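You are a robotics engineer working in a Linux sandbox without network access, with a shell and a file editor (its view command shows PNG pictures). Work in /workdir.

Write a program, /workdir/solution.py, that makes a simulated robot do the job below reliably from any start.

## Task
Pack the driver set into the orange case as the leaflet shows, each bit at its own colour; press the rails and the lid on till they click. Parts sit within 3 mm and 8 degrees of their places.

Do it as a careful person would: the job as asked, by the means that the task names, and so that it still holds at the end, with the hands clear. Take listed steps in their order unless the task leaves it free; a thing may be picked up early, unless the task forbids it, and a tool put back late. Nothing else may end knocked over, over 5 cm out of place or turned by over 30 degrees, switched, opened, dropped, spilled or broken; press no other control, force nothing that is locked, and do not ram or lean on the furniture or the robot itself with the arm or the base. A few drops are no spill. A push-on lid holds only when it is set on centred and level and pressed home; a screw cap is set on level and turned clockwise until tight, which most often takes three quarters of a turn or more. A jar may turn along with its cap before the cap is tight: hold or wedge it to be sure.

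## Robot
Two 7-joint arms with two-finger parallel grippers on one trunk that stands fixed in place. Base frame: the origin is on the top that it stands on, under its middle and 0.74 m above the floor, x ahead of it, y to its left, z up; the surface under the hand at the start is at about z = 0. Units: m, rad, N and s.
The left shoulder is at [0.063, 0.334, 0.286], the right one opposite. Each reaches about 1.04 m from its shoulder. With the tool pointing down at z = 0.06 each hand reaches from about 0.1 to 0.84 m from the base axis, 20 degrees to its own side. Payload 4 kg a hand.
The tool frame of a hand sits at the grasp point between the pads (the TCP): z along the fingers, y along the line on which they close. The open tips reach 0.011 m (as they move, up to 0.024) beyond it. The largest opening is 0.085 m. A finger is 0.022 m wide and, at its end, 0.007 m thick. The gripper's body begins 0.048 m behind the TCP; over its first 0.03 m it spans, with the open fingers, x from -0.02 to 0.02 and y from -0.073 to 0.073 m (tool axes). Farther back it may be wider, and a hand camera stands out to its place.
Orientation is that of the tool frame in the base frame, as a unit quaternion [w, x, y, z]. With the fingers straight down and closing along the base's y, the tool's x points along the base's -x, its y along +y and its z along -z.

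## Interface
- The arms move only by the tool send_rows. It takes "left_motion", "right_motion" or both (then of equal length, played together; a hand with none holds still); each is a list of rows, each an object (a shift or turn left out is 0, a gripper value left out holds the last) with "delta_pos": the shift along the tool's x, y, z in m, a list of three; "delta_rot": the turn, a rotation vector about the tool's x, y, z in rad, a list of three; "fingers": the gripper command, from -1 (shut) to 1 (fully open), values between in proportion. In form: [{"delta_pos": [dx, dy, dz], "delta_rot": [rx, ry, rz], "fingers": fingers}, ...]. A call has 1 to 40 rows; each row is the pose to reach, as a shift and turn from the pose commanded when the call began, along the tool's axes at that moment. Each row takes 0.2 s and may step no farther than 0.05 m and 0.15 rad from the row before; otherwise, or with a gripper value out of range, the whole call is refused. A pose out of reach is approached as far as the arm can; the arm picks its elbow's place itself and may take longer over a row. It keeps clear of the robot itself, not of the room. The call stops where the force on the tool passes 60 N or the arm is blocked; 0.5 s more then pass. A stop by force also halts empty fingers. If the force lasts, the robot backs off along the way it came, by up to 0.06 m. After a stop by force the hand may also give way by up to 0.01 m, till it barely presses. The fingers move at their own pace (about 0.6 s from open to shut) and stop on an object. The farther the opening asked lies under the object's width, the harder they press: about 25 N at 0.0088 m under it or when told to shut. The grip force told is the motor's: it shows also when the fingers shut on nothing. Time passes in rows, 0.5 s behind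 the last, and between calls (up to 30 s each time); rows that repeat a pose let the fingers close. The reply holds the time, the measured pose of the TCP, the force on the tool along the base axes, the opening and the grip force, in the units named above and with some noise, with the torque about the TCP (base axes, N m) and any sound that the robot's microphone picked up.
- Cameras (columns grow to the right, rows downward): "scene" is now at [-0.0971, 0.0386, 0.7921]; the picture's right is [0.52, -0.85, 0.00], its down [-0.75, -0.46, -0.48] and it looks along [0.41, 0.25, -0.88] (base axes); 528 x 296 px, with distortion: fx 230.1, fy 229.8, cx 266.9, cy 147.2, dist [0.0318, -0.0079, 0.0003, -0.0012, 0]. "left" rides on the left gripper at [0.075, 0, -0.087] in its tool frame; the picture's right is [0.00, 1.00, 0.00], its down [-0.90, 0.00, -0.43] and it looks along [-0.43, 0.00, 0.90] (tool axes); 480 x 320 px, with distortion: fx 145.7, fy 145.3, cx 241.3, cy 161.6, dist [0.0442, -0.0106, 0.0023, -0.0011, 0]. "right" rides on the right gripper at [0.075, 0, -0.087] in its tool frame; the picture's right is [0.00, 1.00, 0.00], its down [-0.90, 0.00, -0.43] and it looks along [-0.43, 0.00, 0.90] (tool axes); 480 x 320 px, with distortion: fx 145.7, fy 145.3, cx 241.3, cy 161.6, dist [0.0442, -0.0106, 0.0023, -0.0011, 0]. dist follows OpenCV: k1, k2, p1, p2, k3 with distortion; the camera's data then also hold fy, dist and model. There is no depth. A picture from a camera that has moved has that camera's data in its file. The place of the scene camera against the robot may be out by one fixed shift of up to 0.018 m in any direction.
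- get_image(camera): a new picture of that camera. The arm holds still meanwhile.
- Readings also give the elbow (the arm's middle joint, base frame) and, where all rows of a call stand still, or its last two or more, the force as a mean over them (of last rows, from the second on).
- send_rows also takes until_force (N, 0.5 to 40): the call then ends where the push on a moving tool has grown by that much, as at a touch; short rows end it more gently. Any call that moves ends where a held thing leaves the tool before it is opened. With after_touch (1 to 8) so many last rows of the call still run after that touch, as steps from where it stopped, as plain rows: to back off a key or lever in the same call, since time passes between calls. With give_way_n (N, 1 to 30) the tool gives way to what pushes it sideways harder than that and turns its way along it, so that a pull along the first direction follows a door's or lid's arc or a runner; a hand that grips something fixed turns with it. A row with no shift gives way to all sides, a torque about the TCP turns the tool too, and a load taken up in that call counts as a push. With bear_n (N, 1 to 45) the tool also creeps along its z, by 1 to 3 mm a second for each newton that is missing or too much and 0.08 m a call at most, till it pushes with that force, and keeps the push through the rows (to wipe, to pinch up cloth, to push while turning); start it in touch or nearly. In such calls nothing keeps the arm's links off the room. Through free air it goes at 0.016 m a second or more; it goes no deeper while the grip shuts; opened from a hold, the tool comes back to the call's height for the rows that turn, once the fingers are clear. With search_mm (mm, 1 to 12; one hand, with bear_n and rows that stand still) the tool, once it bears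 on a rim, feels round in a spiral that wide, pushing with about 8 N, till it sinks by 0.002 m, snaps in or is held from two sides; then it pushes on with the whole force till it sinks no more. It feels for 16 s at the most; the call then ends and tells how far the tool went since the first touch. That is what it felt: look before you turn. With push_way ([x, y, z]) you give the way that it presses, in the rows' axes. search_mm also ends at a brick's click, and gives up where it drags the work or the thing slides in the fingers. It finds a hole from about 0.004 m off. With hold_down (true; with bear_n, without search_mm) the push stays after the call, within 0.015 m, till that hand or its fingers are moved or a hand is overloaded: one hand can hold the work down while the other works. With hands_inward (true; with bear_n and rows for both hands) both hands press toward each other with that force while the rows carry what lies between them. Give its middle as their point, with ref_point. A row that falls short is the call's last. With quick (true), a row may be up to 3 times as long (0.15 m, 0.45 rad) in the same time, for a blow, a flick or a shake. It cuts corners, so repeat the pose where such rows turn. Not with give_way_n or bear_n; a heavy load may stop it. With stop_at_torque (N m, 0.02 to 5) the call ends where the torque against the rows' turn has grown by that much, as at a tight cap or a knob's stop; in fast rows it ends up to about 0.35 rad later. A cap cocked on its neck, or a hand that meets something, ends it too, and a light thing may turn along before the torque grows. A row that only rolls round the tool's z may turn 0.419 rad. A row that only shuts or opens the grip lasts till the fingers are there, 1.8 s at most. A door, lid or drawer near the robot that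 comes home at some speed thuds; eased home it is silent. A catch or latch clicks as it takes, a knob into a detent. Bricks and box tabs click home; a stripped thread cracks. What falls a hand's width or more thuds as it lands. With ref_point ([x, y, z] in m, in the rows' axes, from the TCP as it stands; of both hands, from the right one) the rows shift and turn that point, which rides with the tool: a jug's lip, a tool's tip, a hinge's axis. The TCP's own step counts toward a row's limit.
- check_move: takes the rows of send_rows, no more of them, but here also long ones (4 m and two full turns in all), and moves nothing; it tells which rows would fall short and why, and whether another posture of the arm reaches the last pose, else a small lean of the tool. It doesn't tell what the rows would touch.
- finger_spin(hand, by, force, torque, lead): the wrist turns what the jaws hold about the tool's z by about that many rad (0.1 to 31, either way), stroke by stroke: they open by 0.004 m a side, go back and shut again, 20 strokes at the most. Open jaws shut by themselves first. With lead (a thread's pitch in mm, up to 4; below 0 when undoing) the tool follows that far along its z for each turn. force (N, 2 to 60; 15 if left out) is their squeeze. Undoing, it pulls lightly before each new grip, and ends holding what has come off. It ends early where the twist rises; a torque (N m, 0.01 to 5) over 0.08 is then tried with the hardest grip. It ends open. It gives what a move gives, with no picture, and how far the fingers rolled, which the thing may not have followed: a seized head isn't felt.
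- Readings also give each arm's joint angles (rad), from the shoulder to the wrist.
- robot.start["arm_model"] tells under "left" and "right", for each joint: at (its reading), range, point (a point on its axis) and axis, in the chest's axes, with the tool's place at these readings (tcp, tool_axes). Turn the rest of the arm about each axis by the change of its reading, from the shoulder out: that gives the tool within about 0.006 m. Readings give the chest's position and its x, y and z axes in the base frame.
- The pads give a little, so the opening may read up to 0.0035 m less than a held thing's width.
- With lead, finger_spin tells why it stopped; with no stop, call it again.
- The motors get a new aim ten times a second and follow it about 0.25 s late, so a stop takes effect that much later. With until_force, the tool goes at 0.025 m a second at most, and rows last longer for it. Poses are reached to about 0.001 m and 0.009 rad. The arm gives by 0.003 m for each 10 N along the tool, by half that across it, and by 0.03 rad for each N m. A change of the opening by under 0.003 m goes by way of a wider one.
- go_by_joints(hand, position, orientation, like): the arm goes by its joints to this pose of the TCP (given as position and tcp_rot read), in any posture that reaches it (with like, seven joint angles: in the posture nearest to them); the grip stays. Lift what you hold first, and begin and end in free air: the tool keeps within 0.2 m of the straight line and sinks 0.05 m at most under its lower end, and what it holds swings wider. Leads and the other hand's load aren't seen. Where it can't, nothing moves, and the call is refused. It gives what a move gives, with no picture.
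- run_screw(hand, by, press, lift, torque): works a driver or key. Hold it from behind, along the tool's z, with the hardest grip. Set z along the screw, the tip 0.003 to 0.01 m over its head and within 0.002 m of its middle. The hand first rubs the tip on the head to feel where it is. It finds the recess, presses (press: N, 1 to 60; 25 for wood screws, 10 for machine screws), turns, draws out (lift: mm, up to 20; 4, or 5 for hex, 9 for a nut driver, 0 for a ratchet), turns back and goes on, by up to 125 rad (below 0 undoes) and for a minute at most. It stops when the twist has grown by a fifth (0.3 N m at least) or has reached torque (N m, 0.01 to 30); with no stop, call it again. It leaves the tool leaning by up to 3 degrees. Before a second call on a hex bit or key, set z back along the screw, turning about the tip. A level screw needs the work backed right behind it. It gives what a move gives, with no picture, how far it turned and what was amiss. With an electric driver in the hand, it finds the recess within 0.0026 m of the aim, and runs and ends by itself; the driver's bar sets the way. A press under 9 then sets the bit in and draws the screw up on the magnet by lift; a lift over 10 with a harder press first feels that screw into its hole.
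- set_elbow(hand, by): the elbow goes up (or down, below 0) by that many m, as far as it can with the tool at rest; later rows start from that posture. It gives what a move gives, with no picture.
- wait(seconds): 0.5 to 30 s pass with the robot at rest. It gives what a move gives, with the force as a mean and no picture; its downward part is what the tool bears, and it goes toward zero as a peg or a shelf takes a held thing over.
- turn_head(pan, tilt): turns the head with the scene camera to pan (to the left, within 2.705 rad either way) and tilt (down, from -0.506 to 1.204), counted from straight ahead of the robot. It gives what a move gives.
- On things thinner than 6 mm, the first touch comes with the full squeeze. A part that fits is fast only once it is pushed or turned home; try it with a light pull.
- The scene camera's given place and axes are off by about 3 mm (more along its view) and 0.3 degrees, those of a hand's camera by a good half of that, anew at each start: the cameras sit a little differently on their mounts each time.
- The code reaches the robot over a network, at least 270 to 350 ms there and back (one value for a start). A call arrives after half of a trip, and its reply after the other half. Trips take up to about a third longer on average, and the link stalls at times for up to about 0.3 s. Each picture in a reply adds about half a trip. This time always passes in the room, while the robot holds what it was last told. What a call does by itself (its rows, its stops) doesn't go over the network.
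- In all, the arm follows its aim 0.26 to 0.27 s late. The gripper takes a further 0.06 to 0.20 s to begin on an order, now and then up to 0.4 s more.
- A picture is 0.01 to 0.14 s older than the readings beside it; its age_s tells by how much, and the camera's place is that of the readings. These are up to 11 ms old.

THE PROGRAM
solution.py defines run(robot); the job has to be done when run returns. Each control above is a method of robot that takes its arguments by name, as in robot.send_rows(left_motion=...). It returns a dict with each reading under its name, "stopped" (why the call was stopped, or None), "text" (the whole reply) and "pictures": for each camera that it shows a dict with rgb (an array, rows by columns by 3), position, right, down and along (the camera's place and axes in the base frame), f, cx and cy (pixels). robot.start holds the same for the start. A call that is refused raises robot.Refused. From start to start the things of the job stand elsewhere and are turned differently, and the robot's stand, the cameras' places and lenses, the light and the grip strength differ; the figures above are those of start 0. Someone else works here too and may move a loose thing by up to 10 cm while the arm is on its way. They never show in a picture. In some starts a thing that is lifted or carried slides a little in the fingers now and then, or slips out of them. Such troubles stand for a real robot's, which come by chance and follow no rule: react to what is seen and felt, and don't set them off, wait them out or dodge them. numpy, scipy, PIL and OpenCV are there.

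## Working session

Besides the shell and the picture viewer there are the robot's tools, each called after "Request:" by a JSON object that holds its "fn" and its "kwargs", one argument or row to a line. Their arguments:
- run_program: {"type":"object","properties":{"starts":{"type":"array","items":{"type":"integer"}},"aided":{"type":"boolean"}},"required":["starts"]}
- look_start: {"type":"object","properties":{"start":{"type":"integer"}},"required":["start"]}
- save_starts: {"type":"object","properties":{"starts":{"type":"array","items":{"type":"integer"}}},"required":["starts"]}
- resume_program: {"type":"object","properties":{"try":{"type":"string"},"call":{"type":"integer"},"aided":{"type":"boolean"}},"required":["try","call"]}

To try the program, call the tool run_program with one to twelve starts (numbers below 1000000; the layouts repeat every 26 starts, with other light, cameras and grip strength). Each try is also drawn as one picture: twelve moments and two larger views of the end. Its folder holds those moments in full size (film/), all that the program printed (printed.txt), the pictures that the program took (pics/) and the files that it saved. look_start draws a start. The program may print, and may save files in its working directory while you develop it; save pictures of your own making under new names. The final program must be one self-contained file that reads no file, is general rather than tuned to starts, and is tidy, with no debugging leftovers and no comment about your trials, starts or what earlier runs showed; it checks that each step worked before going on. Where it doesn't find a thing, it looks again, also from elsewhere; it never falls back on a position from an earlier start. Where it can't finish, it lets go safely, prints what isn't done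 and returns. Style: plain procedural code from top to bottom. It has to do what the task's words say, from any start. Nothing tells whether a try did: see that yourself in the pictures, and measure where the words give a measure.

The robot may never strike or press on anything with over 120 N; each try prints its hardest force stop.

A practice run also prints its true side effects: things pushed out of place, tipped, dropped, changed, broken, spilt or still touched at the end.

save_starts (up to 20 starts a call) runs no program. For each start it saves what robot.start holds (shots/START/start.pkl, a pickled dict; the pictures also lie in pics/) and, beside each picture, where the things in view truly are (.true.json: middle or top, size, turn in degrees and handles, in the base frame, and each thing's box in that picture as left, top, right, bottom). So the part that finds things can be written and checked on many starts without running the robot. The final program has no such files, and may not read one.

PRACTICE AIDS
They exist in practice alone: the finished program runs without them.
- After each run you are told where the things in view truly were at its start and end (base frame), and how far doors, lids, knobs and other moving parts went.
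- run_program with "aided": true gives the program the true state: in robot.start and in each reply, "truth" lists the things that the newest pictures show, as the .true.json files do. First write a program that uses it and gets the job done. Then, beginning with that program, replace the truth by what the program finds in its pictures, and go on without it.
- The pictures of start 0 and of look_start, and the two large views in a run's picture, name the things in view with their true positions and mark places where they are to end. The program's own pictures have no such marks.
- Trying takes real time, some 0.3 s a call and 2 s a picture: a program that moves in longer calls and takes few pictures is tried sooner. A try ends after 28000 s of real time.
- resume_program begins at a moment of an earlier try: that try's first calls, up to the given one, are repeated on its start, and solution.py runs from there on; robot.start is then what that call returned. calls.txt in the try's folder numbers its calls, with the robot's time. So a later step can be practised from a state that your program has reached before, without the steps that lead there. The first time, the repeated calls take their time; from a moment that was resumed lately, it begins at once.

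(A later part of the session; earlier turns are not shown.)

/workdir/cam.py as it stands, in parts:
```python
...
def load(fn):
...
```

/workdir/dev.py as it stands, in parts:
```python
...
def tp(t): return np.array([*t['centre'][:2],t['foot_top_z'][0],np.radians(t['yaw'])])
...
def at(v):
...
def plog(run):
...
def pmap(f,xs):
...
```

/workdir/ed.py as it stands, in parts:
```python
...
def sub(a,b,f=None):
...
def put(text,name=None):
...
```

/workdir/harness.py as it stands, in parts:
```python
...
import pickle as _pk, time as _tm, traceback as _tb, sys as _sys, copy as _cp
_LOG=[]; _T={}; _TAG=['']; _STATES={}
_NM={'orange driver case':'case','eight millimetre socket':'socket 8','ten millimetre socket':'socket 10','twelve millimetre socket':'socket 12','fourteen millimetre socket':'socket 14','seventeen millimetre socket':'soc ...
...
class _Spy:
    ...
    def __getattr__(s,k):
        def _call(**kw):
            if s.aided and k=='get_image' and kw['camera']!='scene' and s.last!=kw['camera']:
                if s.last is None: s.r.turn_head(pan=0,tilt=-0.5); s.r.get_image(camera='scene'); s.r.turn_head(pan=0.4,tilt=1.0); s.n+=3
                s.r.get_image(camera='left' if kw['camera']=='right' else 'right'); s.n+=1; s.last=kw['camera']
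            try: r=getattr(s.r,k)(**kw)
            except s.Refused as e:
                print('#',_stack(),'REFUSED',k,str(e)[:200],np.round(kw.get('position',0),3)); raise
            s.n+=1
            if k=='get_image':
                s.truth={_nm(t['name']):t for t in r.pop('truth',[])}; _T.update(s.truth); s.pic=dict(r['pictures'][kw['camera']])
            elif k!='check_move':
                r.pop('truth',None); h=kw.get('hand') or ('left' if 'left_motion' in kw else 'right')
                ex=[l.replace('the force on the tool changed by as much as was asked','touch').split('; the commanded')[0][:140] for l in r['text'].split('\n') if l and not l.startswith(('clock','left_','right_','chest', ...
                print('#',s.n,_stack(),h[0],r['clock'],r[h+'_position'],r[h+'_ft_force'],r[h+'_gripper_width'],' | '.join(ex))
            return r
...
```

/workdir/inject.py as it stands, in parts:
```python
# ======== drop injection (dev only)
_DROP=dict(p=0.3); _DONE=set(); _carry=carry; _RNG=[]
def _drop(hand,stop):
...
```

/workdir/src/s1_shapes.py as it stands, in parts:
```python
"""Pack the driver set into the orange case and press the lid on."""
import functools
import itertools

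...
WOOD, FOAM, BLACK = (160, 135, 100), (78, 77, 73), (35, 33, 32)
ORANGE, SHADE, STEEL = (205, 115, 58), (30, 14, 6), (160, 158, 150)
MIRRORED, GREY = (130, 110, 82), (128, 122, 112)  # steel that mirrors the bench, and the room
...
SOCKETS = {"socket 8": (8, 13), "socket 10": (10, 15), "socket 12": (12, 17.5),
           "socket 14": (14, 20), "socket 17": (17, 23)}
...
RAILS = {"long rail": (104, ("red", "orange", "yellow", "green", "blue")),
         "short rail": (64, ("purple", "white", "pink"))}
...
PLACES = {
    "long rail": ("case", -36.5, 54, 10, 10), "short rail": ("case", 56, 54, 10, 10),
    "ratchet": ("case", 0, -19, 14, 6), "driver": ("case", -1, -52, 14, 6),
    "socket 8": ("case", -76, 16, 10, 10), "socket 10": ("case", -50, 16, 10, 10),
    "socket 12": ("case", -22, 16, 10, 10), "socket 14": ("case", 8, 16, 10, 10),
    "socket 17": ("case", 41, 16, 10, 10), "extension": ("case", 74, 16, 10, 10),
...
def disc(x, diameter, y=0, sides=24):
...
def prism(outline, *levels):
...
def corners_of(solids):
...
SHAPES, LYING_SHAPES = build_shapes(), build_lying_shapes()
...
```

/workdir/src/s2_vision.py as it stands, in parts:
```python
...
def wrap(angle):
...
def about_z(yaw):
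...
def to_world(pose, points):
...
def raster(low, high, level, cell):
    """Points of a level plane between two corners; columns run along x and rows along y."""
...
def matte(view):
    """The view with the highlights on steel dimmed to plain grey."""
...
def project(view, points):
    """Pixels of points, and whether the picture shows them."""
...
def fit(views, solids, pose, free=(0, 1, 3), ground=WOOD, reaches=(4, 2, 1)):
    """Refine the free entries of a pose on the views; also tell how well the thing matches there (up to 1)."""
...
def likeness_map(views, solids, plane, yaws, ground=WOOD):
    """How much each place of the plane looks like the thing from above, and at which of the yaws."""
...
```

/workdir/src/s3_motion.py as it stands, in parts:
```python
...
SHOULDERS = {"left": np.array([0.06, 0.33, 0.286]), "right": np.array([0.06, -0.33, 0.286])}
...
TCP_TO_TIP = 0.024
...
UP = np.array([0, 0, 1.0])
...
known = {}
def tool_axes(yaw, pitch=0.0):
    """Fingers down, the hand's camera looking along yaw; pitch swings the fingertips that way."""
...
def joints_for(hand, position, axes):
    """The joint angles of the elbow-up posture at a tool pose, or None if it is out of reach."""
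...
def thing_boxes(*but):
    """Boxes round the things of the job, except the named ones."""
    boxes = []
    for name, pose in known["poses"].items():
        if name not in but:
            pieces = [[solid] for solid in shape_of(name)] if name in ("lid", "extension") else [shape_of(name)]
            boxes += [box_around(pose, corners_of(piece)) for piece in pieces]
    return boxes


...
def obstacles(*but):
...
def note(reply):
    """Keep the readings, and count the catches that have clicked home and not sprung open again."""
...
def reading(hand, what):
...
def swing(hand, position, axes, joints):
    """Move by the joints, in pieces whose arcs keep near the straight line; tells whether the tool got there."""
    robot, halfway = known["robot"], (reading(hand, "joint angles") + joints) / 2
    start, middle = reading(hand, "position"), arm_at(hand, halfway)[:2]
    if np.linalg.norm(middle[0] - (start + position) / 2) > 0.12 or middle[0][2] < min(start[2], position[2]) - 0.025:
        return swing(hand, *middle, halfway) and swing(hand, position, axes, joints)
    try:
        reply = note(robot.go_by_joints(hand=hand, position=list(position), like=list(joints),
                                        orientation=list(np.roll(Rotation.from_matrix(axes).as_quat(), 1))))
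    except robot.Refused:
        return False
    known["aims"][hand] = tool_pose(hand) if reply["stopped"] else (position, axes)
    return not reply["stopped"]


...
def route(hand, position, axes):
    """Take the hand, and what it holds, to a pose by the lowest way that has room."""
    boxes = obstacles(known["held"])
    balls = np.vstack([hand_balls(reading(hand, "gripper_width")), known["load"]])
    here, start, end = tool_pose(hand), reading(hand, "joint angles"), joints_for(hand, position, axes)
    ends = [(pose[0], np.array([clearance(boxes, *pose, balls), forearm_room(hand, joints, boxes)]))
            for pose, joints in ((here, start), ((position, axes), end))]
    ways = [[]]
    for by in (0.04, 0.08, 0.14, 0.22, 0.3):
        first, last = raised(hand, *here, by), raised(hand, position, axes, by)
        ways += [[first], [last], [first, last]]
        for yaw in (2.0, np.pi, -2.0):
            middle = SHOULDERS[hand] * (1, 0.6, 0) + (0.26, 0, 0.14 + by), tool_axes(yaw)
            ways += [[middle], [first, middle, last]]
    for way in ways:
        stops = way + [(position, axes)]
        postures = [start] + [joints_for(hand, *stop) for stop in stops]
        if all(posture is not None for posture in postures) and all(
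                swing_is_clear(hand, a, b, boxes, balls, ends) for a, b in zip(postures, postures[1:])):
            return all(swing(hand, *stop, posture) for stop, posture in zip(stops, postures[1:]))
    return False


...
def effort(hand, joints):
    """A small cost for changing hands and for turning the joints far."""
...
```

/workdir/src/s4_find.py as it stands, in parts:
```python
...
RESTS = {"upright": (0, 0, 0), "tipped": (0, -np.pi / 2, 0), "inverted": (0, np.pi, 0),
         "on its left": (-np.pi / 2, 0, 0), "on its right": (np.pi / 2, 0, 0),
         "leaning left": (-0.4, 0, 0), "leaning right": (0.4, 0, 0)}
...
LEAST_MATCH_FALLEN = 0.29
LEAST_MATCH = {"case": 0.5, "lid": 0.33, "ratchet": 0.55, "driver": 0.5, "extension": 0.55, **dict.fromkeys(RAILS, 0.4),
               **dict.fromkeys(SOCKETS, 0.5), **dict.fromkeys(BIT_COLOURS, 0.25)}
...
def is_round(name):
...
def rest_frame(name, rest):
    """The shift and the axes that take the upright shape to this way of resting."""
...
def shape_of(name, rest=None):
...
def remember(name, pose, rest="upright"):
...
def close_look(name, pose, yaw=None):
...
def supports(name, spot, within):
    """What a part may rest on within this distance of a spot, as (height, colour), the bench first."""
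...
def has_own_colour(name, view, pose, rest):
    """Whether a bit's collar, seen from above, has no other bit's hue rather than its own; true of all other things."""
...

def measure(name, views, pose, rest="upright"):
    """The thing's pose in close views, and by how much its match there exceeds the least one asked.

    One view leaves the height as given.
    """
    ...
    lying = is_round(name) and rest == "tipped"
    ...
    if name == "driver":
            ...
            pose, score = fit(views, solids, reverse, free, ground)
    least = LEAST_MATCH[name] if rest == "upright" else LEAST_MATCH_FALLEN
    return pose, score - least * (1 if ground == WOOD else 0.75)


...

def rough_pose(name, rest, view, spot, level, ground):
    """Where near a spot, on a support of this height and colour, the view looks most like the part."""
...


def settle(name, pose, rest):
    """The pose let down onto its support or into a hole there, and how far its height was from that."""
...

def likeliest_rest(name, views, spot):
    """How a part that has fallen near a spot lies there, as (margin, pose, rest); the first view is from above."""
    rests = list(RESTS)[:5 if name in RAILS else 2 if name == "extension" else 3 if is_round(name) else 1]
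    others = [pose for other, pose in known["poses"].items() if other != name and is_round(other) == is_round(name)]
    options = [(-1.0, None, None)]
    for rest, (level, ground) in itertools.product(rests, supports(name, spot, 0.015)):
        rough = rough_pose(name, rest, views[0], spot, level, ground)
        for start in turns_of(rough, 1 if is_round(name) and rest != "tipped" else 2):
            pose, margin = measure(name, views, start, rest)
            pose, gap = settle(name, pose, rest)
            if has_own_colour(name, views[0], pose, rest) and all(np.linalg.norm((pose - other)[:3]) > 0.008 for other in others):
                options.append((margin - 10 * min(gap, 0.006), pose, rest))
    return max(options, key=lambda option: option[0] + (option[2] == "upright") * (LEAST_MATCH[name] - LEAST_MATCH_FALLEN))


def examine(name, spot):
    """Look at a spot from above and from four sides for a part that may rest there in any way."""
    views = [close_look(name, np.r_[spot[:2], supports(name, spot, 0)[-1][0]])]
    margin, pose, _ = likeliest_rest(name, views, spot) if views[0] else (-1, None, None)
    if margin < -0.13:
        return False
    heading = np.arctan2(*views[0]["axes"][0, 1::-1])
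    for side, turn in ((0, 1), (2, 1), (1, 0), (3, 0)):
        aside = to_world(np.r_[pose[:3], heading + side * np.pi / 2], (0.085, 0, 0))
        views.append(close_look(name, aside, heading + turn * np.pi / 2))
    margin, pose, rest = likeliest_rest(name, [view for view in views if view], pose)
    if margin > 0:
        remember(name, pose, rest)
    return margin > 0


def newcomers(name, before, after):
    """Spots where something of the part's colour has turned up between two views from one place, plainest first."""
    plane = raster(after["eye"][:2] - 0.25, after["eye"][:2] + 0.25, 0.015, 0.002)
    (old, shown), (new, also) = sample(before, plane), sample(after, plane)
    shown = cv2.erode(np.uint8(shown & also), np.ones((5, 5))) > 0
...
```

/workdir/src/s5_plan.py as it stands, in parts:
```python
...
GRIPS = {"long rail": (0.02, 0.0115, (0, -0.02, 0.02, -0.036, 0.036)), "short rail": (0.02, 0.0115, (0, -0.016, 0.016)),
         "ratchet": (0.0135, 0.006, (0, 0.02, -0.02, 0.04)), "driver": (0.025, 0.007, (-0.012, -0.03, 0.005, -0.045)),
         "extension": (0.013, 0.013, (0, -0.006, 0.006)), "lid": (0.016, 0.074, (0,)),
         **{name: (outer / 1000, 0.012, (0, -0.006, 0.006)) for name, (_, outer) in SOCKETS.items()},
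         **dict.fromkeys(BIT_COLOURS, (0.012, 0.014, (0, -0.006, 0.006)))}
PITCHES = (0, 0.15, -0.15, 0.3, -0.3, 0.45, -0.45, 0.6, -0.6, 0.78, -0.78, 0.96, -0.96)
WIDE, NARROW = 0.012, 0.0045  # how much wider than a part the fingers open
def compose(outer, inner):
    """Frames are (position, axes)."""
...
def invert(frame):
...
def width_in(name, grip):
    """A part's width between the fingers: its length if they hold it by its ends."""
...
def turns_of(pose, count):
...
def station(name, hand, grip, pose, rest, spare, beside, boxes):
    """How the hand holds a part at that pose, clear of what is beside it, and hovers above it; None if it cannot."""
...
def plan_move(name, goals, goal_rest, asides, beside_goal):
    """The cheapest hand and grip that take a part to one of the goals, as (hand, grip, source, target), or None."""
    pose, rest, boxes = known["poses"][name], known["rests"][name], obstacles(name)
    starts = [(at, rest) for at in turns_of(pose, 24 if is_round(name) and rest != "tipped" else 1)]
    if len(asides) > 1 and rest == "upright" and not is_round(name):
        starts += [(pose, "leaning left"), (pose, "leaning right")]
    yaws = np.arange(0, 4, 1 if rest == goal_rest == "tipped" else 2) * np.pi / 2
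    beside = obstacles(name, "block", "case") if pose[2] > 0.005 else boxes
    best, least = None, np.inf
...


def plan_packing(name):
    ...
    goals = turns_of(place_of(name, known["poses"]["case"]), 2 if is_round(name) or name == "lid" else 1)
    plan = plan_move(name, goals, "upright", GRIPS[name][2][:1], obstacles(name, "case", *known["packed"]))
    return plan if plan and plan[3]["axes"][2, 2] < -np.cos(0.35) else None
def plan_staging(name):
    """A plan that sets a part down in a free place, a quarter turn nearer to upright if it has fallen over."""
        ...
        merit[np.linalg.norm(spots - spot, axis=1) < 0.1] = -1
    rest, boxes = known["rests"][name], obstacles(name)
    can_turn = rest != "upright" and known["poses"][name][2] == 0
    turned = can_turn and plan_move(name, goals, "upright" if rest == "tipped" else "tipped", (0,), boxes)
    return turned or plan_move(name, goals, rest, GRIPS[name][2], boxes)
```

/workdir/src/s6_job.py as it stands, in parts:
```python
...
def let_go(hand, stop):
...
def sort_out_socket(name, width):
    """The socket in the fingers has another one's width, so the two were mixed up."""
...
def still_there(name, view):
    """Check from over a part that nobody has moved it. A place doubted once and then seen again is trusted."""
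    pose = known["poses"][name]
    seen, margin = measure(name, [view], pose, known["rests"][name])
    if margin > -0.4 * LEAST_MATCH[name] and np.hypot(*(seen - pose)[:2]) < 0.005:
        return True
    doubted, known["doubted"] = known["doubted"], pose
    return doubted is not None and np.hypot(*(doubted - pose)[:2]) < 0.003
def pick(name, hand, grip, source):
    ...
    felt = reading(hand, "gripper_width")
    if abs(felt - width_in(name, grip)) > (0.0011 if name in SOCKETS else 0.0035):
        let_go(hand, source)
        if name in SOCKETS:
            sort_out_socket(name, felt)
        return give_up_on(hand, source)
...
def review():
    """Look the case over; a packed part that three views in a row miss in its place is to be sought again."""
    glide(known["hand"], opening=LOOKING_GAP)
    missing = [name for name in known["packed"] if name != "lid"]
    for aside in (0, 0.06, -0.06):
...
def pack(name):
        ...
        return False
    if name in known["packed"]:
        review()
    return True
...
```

View /workdir/tmp/a.png

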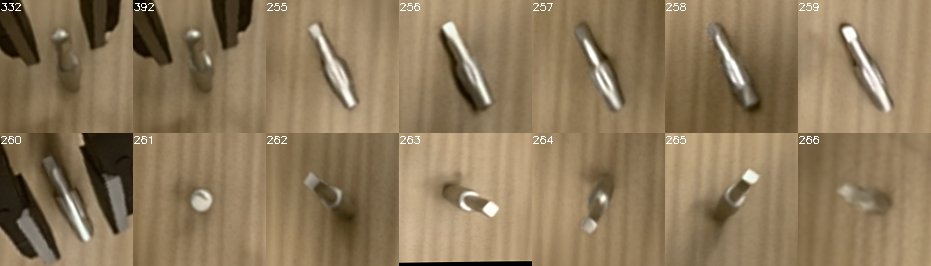

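```bash
cd /workdir; export OMP_NUM_THREADS=1; cat > t38.py <<'E'
from dev import *
import os
if not os.path.exists('tmp/ext.pkl'):
    D=[]
    for r in sorted(glob.glob('runs/01[4-7]*')):
        try: V=plog(r[5:])
        except Exception as e: print(r,e); continue
        n=0
        for k,v in enumerate(V):
            t=v.get('truth',{}).get('extension')
            if t and t['tilt']<3 and t['foot_top_z'][0]<0.002 and v['camera']!='scene' and 'state' in v and not v['state']['held']:
                d=np.hypot(*(v['eye']-t['centre'])[:2]); s=v['stack']
                kind='hover' if s=='pick' and np.hypot(*(np.array(v['state']['readings'][v['camera']+'_position'])-t['centre'])[:2])<0.01 else 'top' if d<0.03 and v['eye'][2]<0.22 else 'side' if 'examine' in s and d<0.1 else 'survey' if 'survey' in s and d<0.12 else None
                if kind in('side','top'):
                    n+=1
                    if n>8: continue
                if kind: D.append((kind,r,k,v))
    pickle.dump(D,open('tmp/ext.pkl','wb'))
D=pickle.load(open('tmp/ext.pkl','rb'))
def sh(body,shaft,top=7.5,ring=STEEL): return [(body,prism(disc(0,10.5),0,12)),(body, prism(disc(0, 13), 12, 30)), (ring, prism(disc(0, 13), 30)),(shaft, prism(disc(0, 7.5), 30, 54)),(STEEL, prism(disc(0, top), 54))]
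VAR={'old':SHAPES['extension'],'mm':sh(MIRRORED,MIRRORED),'mg':sh(MIRRORED,GREY),'ms':sh(MIRRORED,STEEL),'mmg':sh(MIRRORED,MIRRORED,ring=GREY),'mgg':sh(MIRRORED,GREY,ring=GREY)}
def one(nm_):
    SHAPES['extension']=VAR[nm_]; R={}
    for kind,r,k,v in D:
        if kind=='survey': continue
        at(v); t=tp(v['truth']['extension']); p,s=fit([v],SHAPES['extension'],t+(0.001,-0.001,0,0),[0,1]); R.setdefault(kind,[]).append((s,1000*np.hypot(*(p-t)[:2])))
    return nm_+' '+' | '.join('%s n%d s %s e %s'%(k,len(a),np.percentile(np.array(a)[:,0],[0,20,50]),np.percentile(np.array(a)[:,1],[50,90,100])) for k,a in R.items())
print('\n'.join(pmap(one,list(VAR))))
E
python t38.py
```

```text
old top n96 s [0.57 0.69 0.73] e [0.46 0.83 0.99] | hover n74 s [-0.26  0.06  0.2 ] e [0.71 1.78 5.18] | side n21 s [0.   0.   0.49] e [0.88 1.41 1.41]
mm top n96 s [0.45 0.58 0.63] e [0.47 0.75 0.99] | hover n74 s [0.05 0.19 0.36] e [0.74 1.73 3.32] | side n21 s [0.   0.42 0.58] e [0.85 1.42 2.24]
mg top n96 s [0.51 0.66 0.7 ] e [0.5  0.72 1.09] | hover n74 s [-0.07  0.16  0.28] e [0.79 1.86 2.68] | side n21 s [0.   0.4  0.54] e [0.83 1.41 2.24]
ms top n96 s [0.56 0.69 0.74] e [0.47 0.85 1.  ] | hover n74 s [-0.03  0.12  0.27] e [0.72 1.64 3.45] | side n21 s [0.   0.37 0.52] e [0.78 1.41 2.24]
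mmg top n96 s [0.21 0.54 0.58] e [0.58 0.86 3.76] | hover n74 s [0.1  0.22 0.37] e [0.74 1.69 3.28] | side n21 s [0.   0.38 0.55] e [0.91 1.41 2.24]
mgg top n96 s [0.3  0.57 0.62] e [0.56 0.9  2.38] | hover n74 s [-0.03  0.16  0.34] e [0.78 1.71 3.49] | side n21 s [0.   0.38 0.52] e [0.82 1.41 2.24]
```

```bash
cd /workdir; export OMP_NUM_THREADS=1; python - <<'E'
from ed import *
# thresholds
sub('''def measure(name, views, pose, rest="upright"):''','''def least_match(name, rest, views):
    """The match that a thing must reach to count as seen; views from the sides match less well."""
    if rest == "upright" and len(views) == 1:
        return LEAST_MATCH[name]
    return max(LEAST_MATCH_FALLEN, 0.65 * LEAST_MATCH[name] * (rest == "upright"))


def measure(name, views, pose, rest="upright"):''')
sub('''    least = LEAST_MATCH[name] if rest == "upright" else LEAST_MATCH_FALLEN
    return pose, score - least * (1 if ground == WOOD else 0.75)''','''    return pose, score - least_match(name, rest, views) * (1 if ground == WOOD else 0.75)''')
put('''
def rough_poses(name, rest, view, spot, level, ground):
    """Where near a spot, on a support of this height and colour, the view looks most like the part."""
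    solids, lying = shape_of(name, rest), is_round(name) and rest == "tipped"
    size = np.linalg.norm(corners_of(solids)[:, :2], axis=1).max()
    marks, ground = (solids[1:3], solids[0][0]) if name == "lid" else (solids, ground)
    plane = raster(spot[:2] - 2 * size - 0.02, spot[:2] + 2 * size + 0.02, corners_of(marks)[:, 2].mean(), 0.002)
    view = {**(matte(view) if lying else view), "eye": view["eye"] - level * UP}
    pointed = lying or not is_round(name)
    scores, turns = likeness_map([view], marks, plane, np.arange(40 if pointed else 1) * np.pi / 20, ground)
    scores += np.linalg.norm(plane[..., :2] - spot[:2], axis=-1) < size + 0.01
    poses = []
    for _ in range(3 if pointed else 1):
        cell = np.unravel_index(scores.argmax(), scores.shape)
        poses += turns_of(np.r_[plane[cell][:2], level, turns[cell]], 2 if pointed else 1)
        scores[np.linalg.norm(plane - plane[cell], axis=-1) < 0.4 * size] = -1
    return poses
''','rough_pose')
put('''
def likeliest_rest(name, views, spot):
    """How a part that has fallen near a spot lies there, as (margin, pose, rest); the first view is from above."""
    rests = list(RESTS)[:5 if name in RAILS else 2 if name == "extension" else 3 if is_round(name) else 1]
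    others = [pose for other, pose in known["poses"].items() if other != name and is_round(other) == is_round(name)]
    options = [(-1.0, None, None)]
    for rest, (level, ground) in itertools.product(rests, supports(name, spot, 0.015 if is_round(name) else 0.05)):
        for start in rough_poses(name, rest, views[0], spot, level, ground):
            pose, margin = measure(name, views, start, rest)
            pose, gap = settle(name, pose, rest)
            alone = all(np.linalg.norm((pose - other)[:3]) > 0.008 for other in others)
            if alone and has_own_colour(name, views[0], pose, rest):
                options.append((margin - 10 * min(gap, 0.006), pose, rest))
    return max(options, key=lambda option: option[0] + least_match(name, option[2], views))
''')
put('''
def examine(name, spot):
    """Look at a spot from above and from four sides for a part that may rest there in any way."""
    for _ in range(2):
        view = close_look(name, np.r_[spot[:2], supports(name, spot, 0)[-1][0]])
        margin, pose, _ = likeliest_rest(name, [view], spot) if view else (-1, None, None)
        if margin < -0.13:
            return False
        if np.hypot(*(pose[:2] - spot[:2])) < 0.03:
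            break
        spot = pose
    views, heading = [view], np.arctan2(*view["axes"][0, 1::-1])
    for side, turn in ((0, 1), (2, 1), (1, 0), (3, 0)):
        aside = to_world(np.r_[pose[:3], heading + side * np.pi / 2], (0.085, 0, 0))
        views.append(close_look(name, aside, heading + turn * np.pi / 2))
    margin, pose, rest = likeliest_rest(name, [view for view in views if view], pose)
    if margin > 0:
        remember(name, pose, rest)
    return margin > 0
''')
# boxes
sub('''            pieces = [[solid] for solid in shape_of(name)] if name in ("lid", "extension") else [shape_of(name)]''',
    '''            slender = name in ("lid", "extension", "ratchet", "driver")
            pieces = [[solid] for solid in shape_of(name)] if slender else [shape_of(name)]''')
# refusals
sub('''    try:
        reply = note(robot.go_by_joints(hand=hand, position=list(position), like=list(joints),
                                        orientation=list(np.roll(Rotation.from_matrix(axes).as_quat(), 1))))
    except robot.Refused:
        return False
''','''    reply = note(robot.go_by_joints(hand=hand, position=list(position), like=list(joints),
                                    orientation=list(np.roll(Rotation.from_matrix(axes).as_quat(), 1))))
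''')
sub('''        postures = [start] + [joints_for(hand, *stop) for stop in stops]''','''        postures = [reading(hand, "joint angles")] + [joints_for(hand, *stop) for stop in stops]''')
sub('''            return all(swing(hand, *stop, posture) for stop, posture in zip(stops, postures[1:]))''',
'''            with contextlib.suppress(known["robot"].Refused):
                return all(swing(hand, *stop, posture) for stop, posture in zip(stops, postures[1:]))''')
sub('import functools\n','import contextlib\nimport functools\n')
# grips
sub('''         **{name: (outer / 1000, 0.012, (0, -0.006, 0.006)) for name, (_, outer) in SOCKETS.items()},''',
    '''         **{name: (outer / 1000, 0.012 if outer < 22 else 0.015, (0, -0.006, 0.006))
            for name, (_, outer) in SOCKETS.items()},''')
put('''
def grip_frame(name, rest, aside, yaw, pitch, sink):
    """The tool in the part's own frame, with the fingertips' lowest corner up to `sink` under the spot they hold."""
    resting, axes = rest_frame(name, rest), tool_axes(yaw, pitch)
    spot = (resting[0] + resting[1] @ (0, 0, GRIPS[name][1] + 0.008)) * (np.cos(yaw) ** 2, 0, 1)
    spot += about_z(yaw % np.pi) @ (aside, 0, 0)
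    corner, middle = np.array([0.011 * np.sign(pitch), 0, TCP_TO_TIP]), np.array([0, 0, TCP_TO_TIP - 0.008])
    share = min(1, min(sink, spot[2] - 0.0015) / (axes[2] @ (middle - corner)))
    return compose(invert(resting), (spot - axes @ (corner + share * (middle - corner)), axes))


def grips_for(name, purpose):
    """The ways to hold a part as it rests, for packing, turning or moving it, as (awkwardness, pitch, grip)."""
    rest, sinks = known["rests"][name], [0.016 if purpose != "packing" and known["poses"][name][2] == 0 else 0.008]
    asides, quarters = GRIPS[name][2][:1], (0, 2)
    if purpose == "moving":
        asides, quarters, sinks = GRIPS[name][2], range(0, 4, 1 if rest == "tipped" else 2), sinks + [0.003, -0.002]
    return [(25 * abs(aside - asides[0]) + quarter % 2 + 1.5 * sinks.index(sink), pitch,
             grip_frame(name, rest, aside, quarter * np.pi / 2, pitch, sink))
            for sink, pitch, aside, quarter in itertools.product(sinks, PITCHES, asides, quarters)
            if sink > 0 or quarter % 2 and abs(pitch) < 0.2]
''')
put('''
def plan_move(name, purpose, goals, goal_rest, beside_goal):
    """The cheapest hand and grip that take a part to one of the goals, as (hand, grip, source, target), or None."""
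    pose, rest, boxes = known["poses"][name], known["rests"][name], obstacles(name)
    starts = [(at, rest) for at in turns_of(pose, 24 if is_round(name) and rest != "tipped" else 1)]
    if purpose == "moving" and rest == "upright" and not is_round(name):
        starts += [(pose, "leaning left"), (pose, "leaning right")]
    beside = obstacles(name, "block", "case") if pose[2] > 0.005 else boxes
    best, least = None, np.inf
    for spare, (awkward, pitch, grip), hand in itertools.product((WIDE, NARROW), grips_for(name, purpose), SHOULDERS):
        awkward += 2 * (spare == NARROW)
        if awkward + 2 * abs(pitch) >= least:
            continue
        sources = [station(name, hand, grip, *start, spare, beside, boxes) for start in starts]
        targets = [station(name, hand, grip, at, goal_rest, NARROW, beside_goal, boxes) for at in goals if any(sources)]
        for source, target in itertools.product(filter(None, sources), filter(None, targets)):
            cost = awkward + source["cost"] + target["cost"] + effort(hand, source["joints"])
            cost += 0.05 * abs(source["joints"] - target["joints"]).max()
            if cost < least:
                best, least = (hand, grip, source, target), cost
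    return best
''')
sub('''plan_move(name, goals, "upright", GRIPS[name][2][:1], obstacles(name, "case", *known["packed"]))''','''plan_move(name, "packing", goals, "upright", obstacles(name, "case", *known["packed"]))''')
sub('''    rest, boxes = known["rests"][name], obstacles(name)
    can_turn = rest != "upright" and known["poses"][name][2] == 0
    turned = can_turn and plan_move(name, goals, "upright" if rest == "tipped" else "tipped", (0,), boxes)
    return turned or plan_move(name, goals, rest, GRIPS[name][2], boxes)''','''    pose, rest, boxes = known["poses"][name], known["rests"][name], obstacles(name)
    if rest == "upright" or pose[2] > 0:
        return plan_move(name, "moving", goals, rest, boxes)
    crosswise = [goal for goal in goals if abs(wrap(goal[3] - pose[3])) > 1]
    return (plan_move(name, "turning", goals, "upright" if rest == "tipped" else "tipped", boxes)
            or plan_move(name, "moving", crosswise, rest, boxes))''')
sub('''    pose = known["poses"][name]
    seen, margin = measure(name, [view], pose, known["rests"][name])
    if margin > -0.4 * LEAST_MATCH[name] and np.hypot(*(seen - pose)[:2]) < 0.005:
        return True''','''    pose = known["poses"][name]
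    seen, margin = measure(name, [view], pose, known["rests"][name])
    hidden = not project(view, pose[:3])[1]
    if hidden or margin > -0.4 * LEAST_MATCH[name] and np.hypot(*(seen - pose)[:2]) < 0.005:
        return True''')
sub('''    if abs(felt - width_in(name, grip)) > (0.0011 if name in SOCKETS else 0.0035):
        let_go(hand, source)
        if name in SOCKETS:
            sort_out_socket(name, felt)''','''    unproven = name in SOCKETS and name not in known["strayed"]
    if abs(felt - width_in(name, grip)) > (0.0011 if unproven else 0.0035):
        let_go(hand, source)
        if unproven:
            sort_out_socket(name, felt)''')
sub('''    missing = [name for name in known["packed"] if name != "lid"]''','''    missing = list(known["packed"])''')
sub('''    if name in known["packed"]:
        review()''','''    if name in known["packed"] and name != "lid":
        review()''')
E
cat > t39.py <<'E'
from dev import *
import pickle
class R: start=pickle.load(open('shots/0/start.pkl','rb')) if glob.glob('shots/0/start.pkl') else pickle.load(open(glob.glob('shots/*/start.pkl')[0],'rb'))
def show(r): return r and (r[0],'grip',r[1][0]*1000,'pitch',[round(float(np.arcsin(-s['axes'][2,0])),2) for s in r[2:]],'cost',[round(float(s['cost']),2) for s in r[2:]],r[2]['position']*1000,r[2]['opening'],r[3]['pose'],r[3]['rest'])
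if __name__=='__main__':
  for run,k,n in (('017_start12',90,'socket 10'),('017_start11',201,'socket 17')):
    V=plog(run); at(V[k]); known['robot']=R; t=time.time(); print(n,known['poses'].get(n),known['rests'][n],show(plan_staging(n)),time.time()-t)
  # hover views: is the foot hidden?
  for run in ('017_start5',):
    V=plog(run); out=[]
    for v in V:
        if v['stack']=='pick':
            at(v); p=reading(v['camera'],'position'); n=min((n for n in known['poses'] if n in PLACES and n not in known['packed']),key=lambda n:np.hypot(*(known['poses'][n][:2]-p[:2]))); out.append((n,bool(project(v,known['poses'][n][:3])[1])))
    print([n for n,s in out if not s])
E
python t39.py
```

```text
socket 10 [0.36 0.11 0.02 1.58] tipped ('left', 'grip', array([20.4 , -9.75, 13.5 ]), 'pitch', [-0.45, -0.45], 'cost', [1.74, 0.9], array([372.34, 112.04,  47.89]), np.float64(0.039), array([ 0.34, -0.02,  0.  ,  1.57]), 'tipped') 4.7871410846710205
socket 17 [ 0.57 -0.09  0.    0.  ] upright ('right', 'grip', array([-8.39,  0.  , 38.82]), 'pitch', [-0.15, -0.15], 'cost', [1.17, 0.3], array([565.01, -94.72,  38.82]), 0.035, array([0.4 , 0.06, 0.  , 2.09]), 'upright') 1.9349656105041504
[]
```

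```bash
cd /workdir; export OMP_NUM_THREADS=1; python - <<'E'
from ed import *
put('''
def grip_frame(name, rest, sink, rise, aside, yaw, pitch):
    """The tool in the part's own frame, with the fingertips' lowest corner up to `sink` under the spot they hold."""
    resting, axes = rest_frame(name, rest), tool_axes(yaw, pitch)
    spot = (resting[0] + resting[1] @ (0, 0, GRIPS[name][1] + 0.008)) * (np.cos(yaw) ** 2, 0, 1)
    corner, middle = np.array([0.011 * np.sign(pitch), 0, TCP_TO_TIP]), np.array([0, 0, TCP_TO_TIP - 0.008])
    share = min(1, min(sink, spot[2] - 0.0015) / (axes[2] @ (middle - corner)))
    spot += about_z(yaw % np.pi) @ (aside, 0, rise)
    return compose(invert(resting), (spot - axes @ (corner + share * (middle - corner)), axes))
''')
put('''
def grips_for(name, purpose):
    """The ways to hold a part as it rests, for packing, turning or moving it, as (awkwardness, pitch, grip)."""
    rest, sink = known["rests"][name], 0.016 if purpose != "packing" and known["poses"][name][2] == 0 else 0.008
    rises, asides, quarters = (0,), GRIPS[name][2][:1], (0, 2)
    if purpose == "moving":
        rises, asides, quarters = (0, 0.003, 0.008), GRIPS[name][2], range(0, 4, 1 if rest == "tipped" else 2)
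    return [(400 * rise + 25 * abs(aside - asides[0]) + quarter % 2, pitch,
             grip_frame(name, rest, sink, rise, aside, quarter * np.pi / 2, pitch))
            for rise, pitch, aside, quarter in itertools.product(rises, PITCHES, asides, quarters)
            if rise < 0.005 or quarter % 2]
''')
s=open('harness.py').read()
s=s.replace("s.pic=dict(r['pictures'][kw['camera']])","s.pic=dict(r['pictures'][kw['camera']]); 'heard' in r.get('text','') and print('IMAGE TEXT',r['text'][:300])")
open('harness.py','w').write(s)
E
python t39.py; cat t25.py | head -20; python t25.py '01[3-7]*' | cut -c1-170 | tail -20
```

```text
socket 10 [0.36 0.11 0.02 1.58] tipped ('left', 'grip', array([20.4 , -9.75, 13.5 ]), 'pitch', [-0.45, -0.45], 'cost', [1.74, 0.9], array([372.34, 112.04,  47.89]), np.float64(0.039), array([ 0.34, -0.02,  0.  ,  1.57]), 'tipped') 4.756162166595459
socket 17 [ 0.57 -0.09  0.    0.  ] upright ('right', 'grip', array([-8.39,  0.  , 38.82]), 'pitch', [-0.15, -0.15], 'cost', [1.17, 0.3], array([565.01, -94.72,  38.82]), 0.035, array([0.4 , 0.06, 0.  , 2.09]), 'upright') 2.606773614883423
[]
from dev import *
import os
for d in sorted(glob.glob('runs/%s*'%sys.argv[1])):
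    run=os.path.basename(d); L=pickle.load(open(d+'/out.pkl','rb')); last={}; out=[]; first={}; cur=None; pos={}
    for l in open(d+'/printed.txt'):
        m=re.match(r'PLAN (.*?) \(',l)
        if m: cur=m[1]
        m=re.match(r'# (\d+) (\S+) [lr] \S+ (\[.*?\]) \[.*?\] (\S+)',l)
        if m:
            pos[int(m[1])]=np.array(eval(m[3]))
            if m[2]=='pick>glide' and cur and abs(float(m[4])-GRIPS[cur][0])<0.003: first.setdefault(cur,int(m[1]))
    for i,p in enumerate(L):
        for n,t in p['truth'].items():
            c=np.array(t['centre'])
            if n in last and n!='leaflet' and np.linalg.norm(c-last[n][0])>0.008 and p['call']<first.get(n,1e9):
                out.append('%s %.0fmm %ddeg calls %d-%d handdist %s'%(n,1000*np.linalg.norm(c-last[n][0]),t['yaw']-last[n][2],last[n][1],p['call'],[round(float(np.linalg.norm(pos[k]-last[n][0])),2) for k in range(last[n][1]-2,p['call']) if k in pos][-6:]))
            last[n]=c,p['call'],t['yaw']
    if out: print(run,out[:3])
015_start16 ['ratchet 55mm 2deg calls 137-143 handdist [0.34, 0.1, 0.43, 0.63, 0.06, 0.06]']
015_start17 ['socket 12 71mm -8deg calls 270-278 handdist [0.15, 0.54, 1.07, 0.1, 0.06, 0.06]']
015_start28 ['ratchet 90mm -5deg calls 143-149 handdist [0.06, 0.02, 0.02, 0.02, 0.06, 0.11]']
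015_start9 ['long rail 11mm 1deg calls 110-116 handdist [0.07, 0.03, 0.03, 0.03, 0.07, 0.11]', 'socket 12 75mm -1deg calls 302-305 handdist [0.11, 0.06, 0.06]']
016_start4 ['case 363mm -14deg calls 230-232 handdist [0.73, 0.17]', 'lid 407mm -12deg calls 230-232 handdist [0.54, 0.36]', 'case 39mm 2deg calls 232-234 handdist [0.26,
016_start7 ['lid 60mm 0deg calls 48-56 handdist [0.24, 0.38, 0.33, 0.36, 0.24]']
017_start12 ['lid 58mm -2deg calls 55-64 handdist [0.32, 0.39, 0.15, 0.3, 0.35, 0.22]']
```

```bash
cd /workdir; python - <<'E'
s=open('harness.py').read()
s=s.replace("            try: r=getattr(s.r,k)(**kw)\n","            if known['readings']['clock']>_LIMIT: raise TimeoutError('dev limit')\n            try: r=getattr(s.r,k)(**kw)\n").replace("_LOG=[];","_LIMIT=2600; _LOG=[];")
open('harness.py','w').write(s)
E
sed -i 's/_DROP=dict(p=0.3)/_DROP=dict(p=0.2)/' inject.py; cat src/s*.py harness.py inject.py > solution.py; python -c "import solution"; df -h /workdir | tail -1
```

```text
/dev/vda        252G  9.5G   72G  12% /
```

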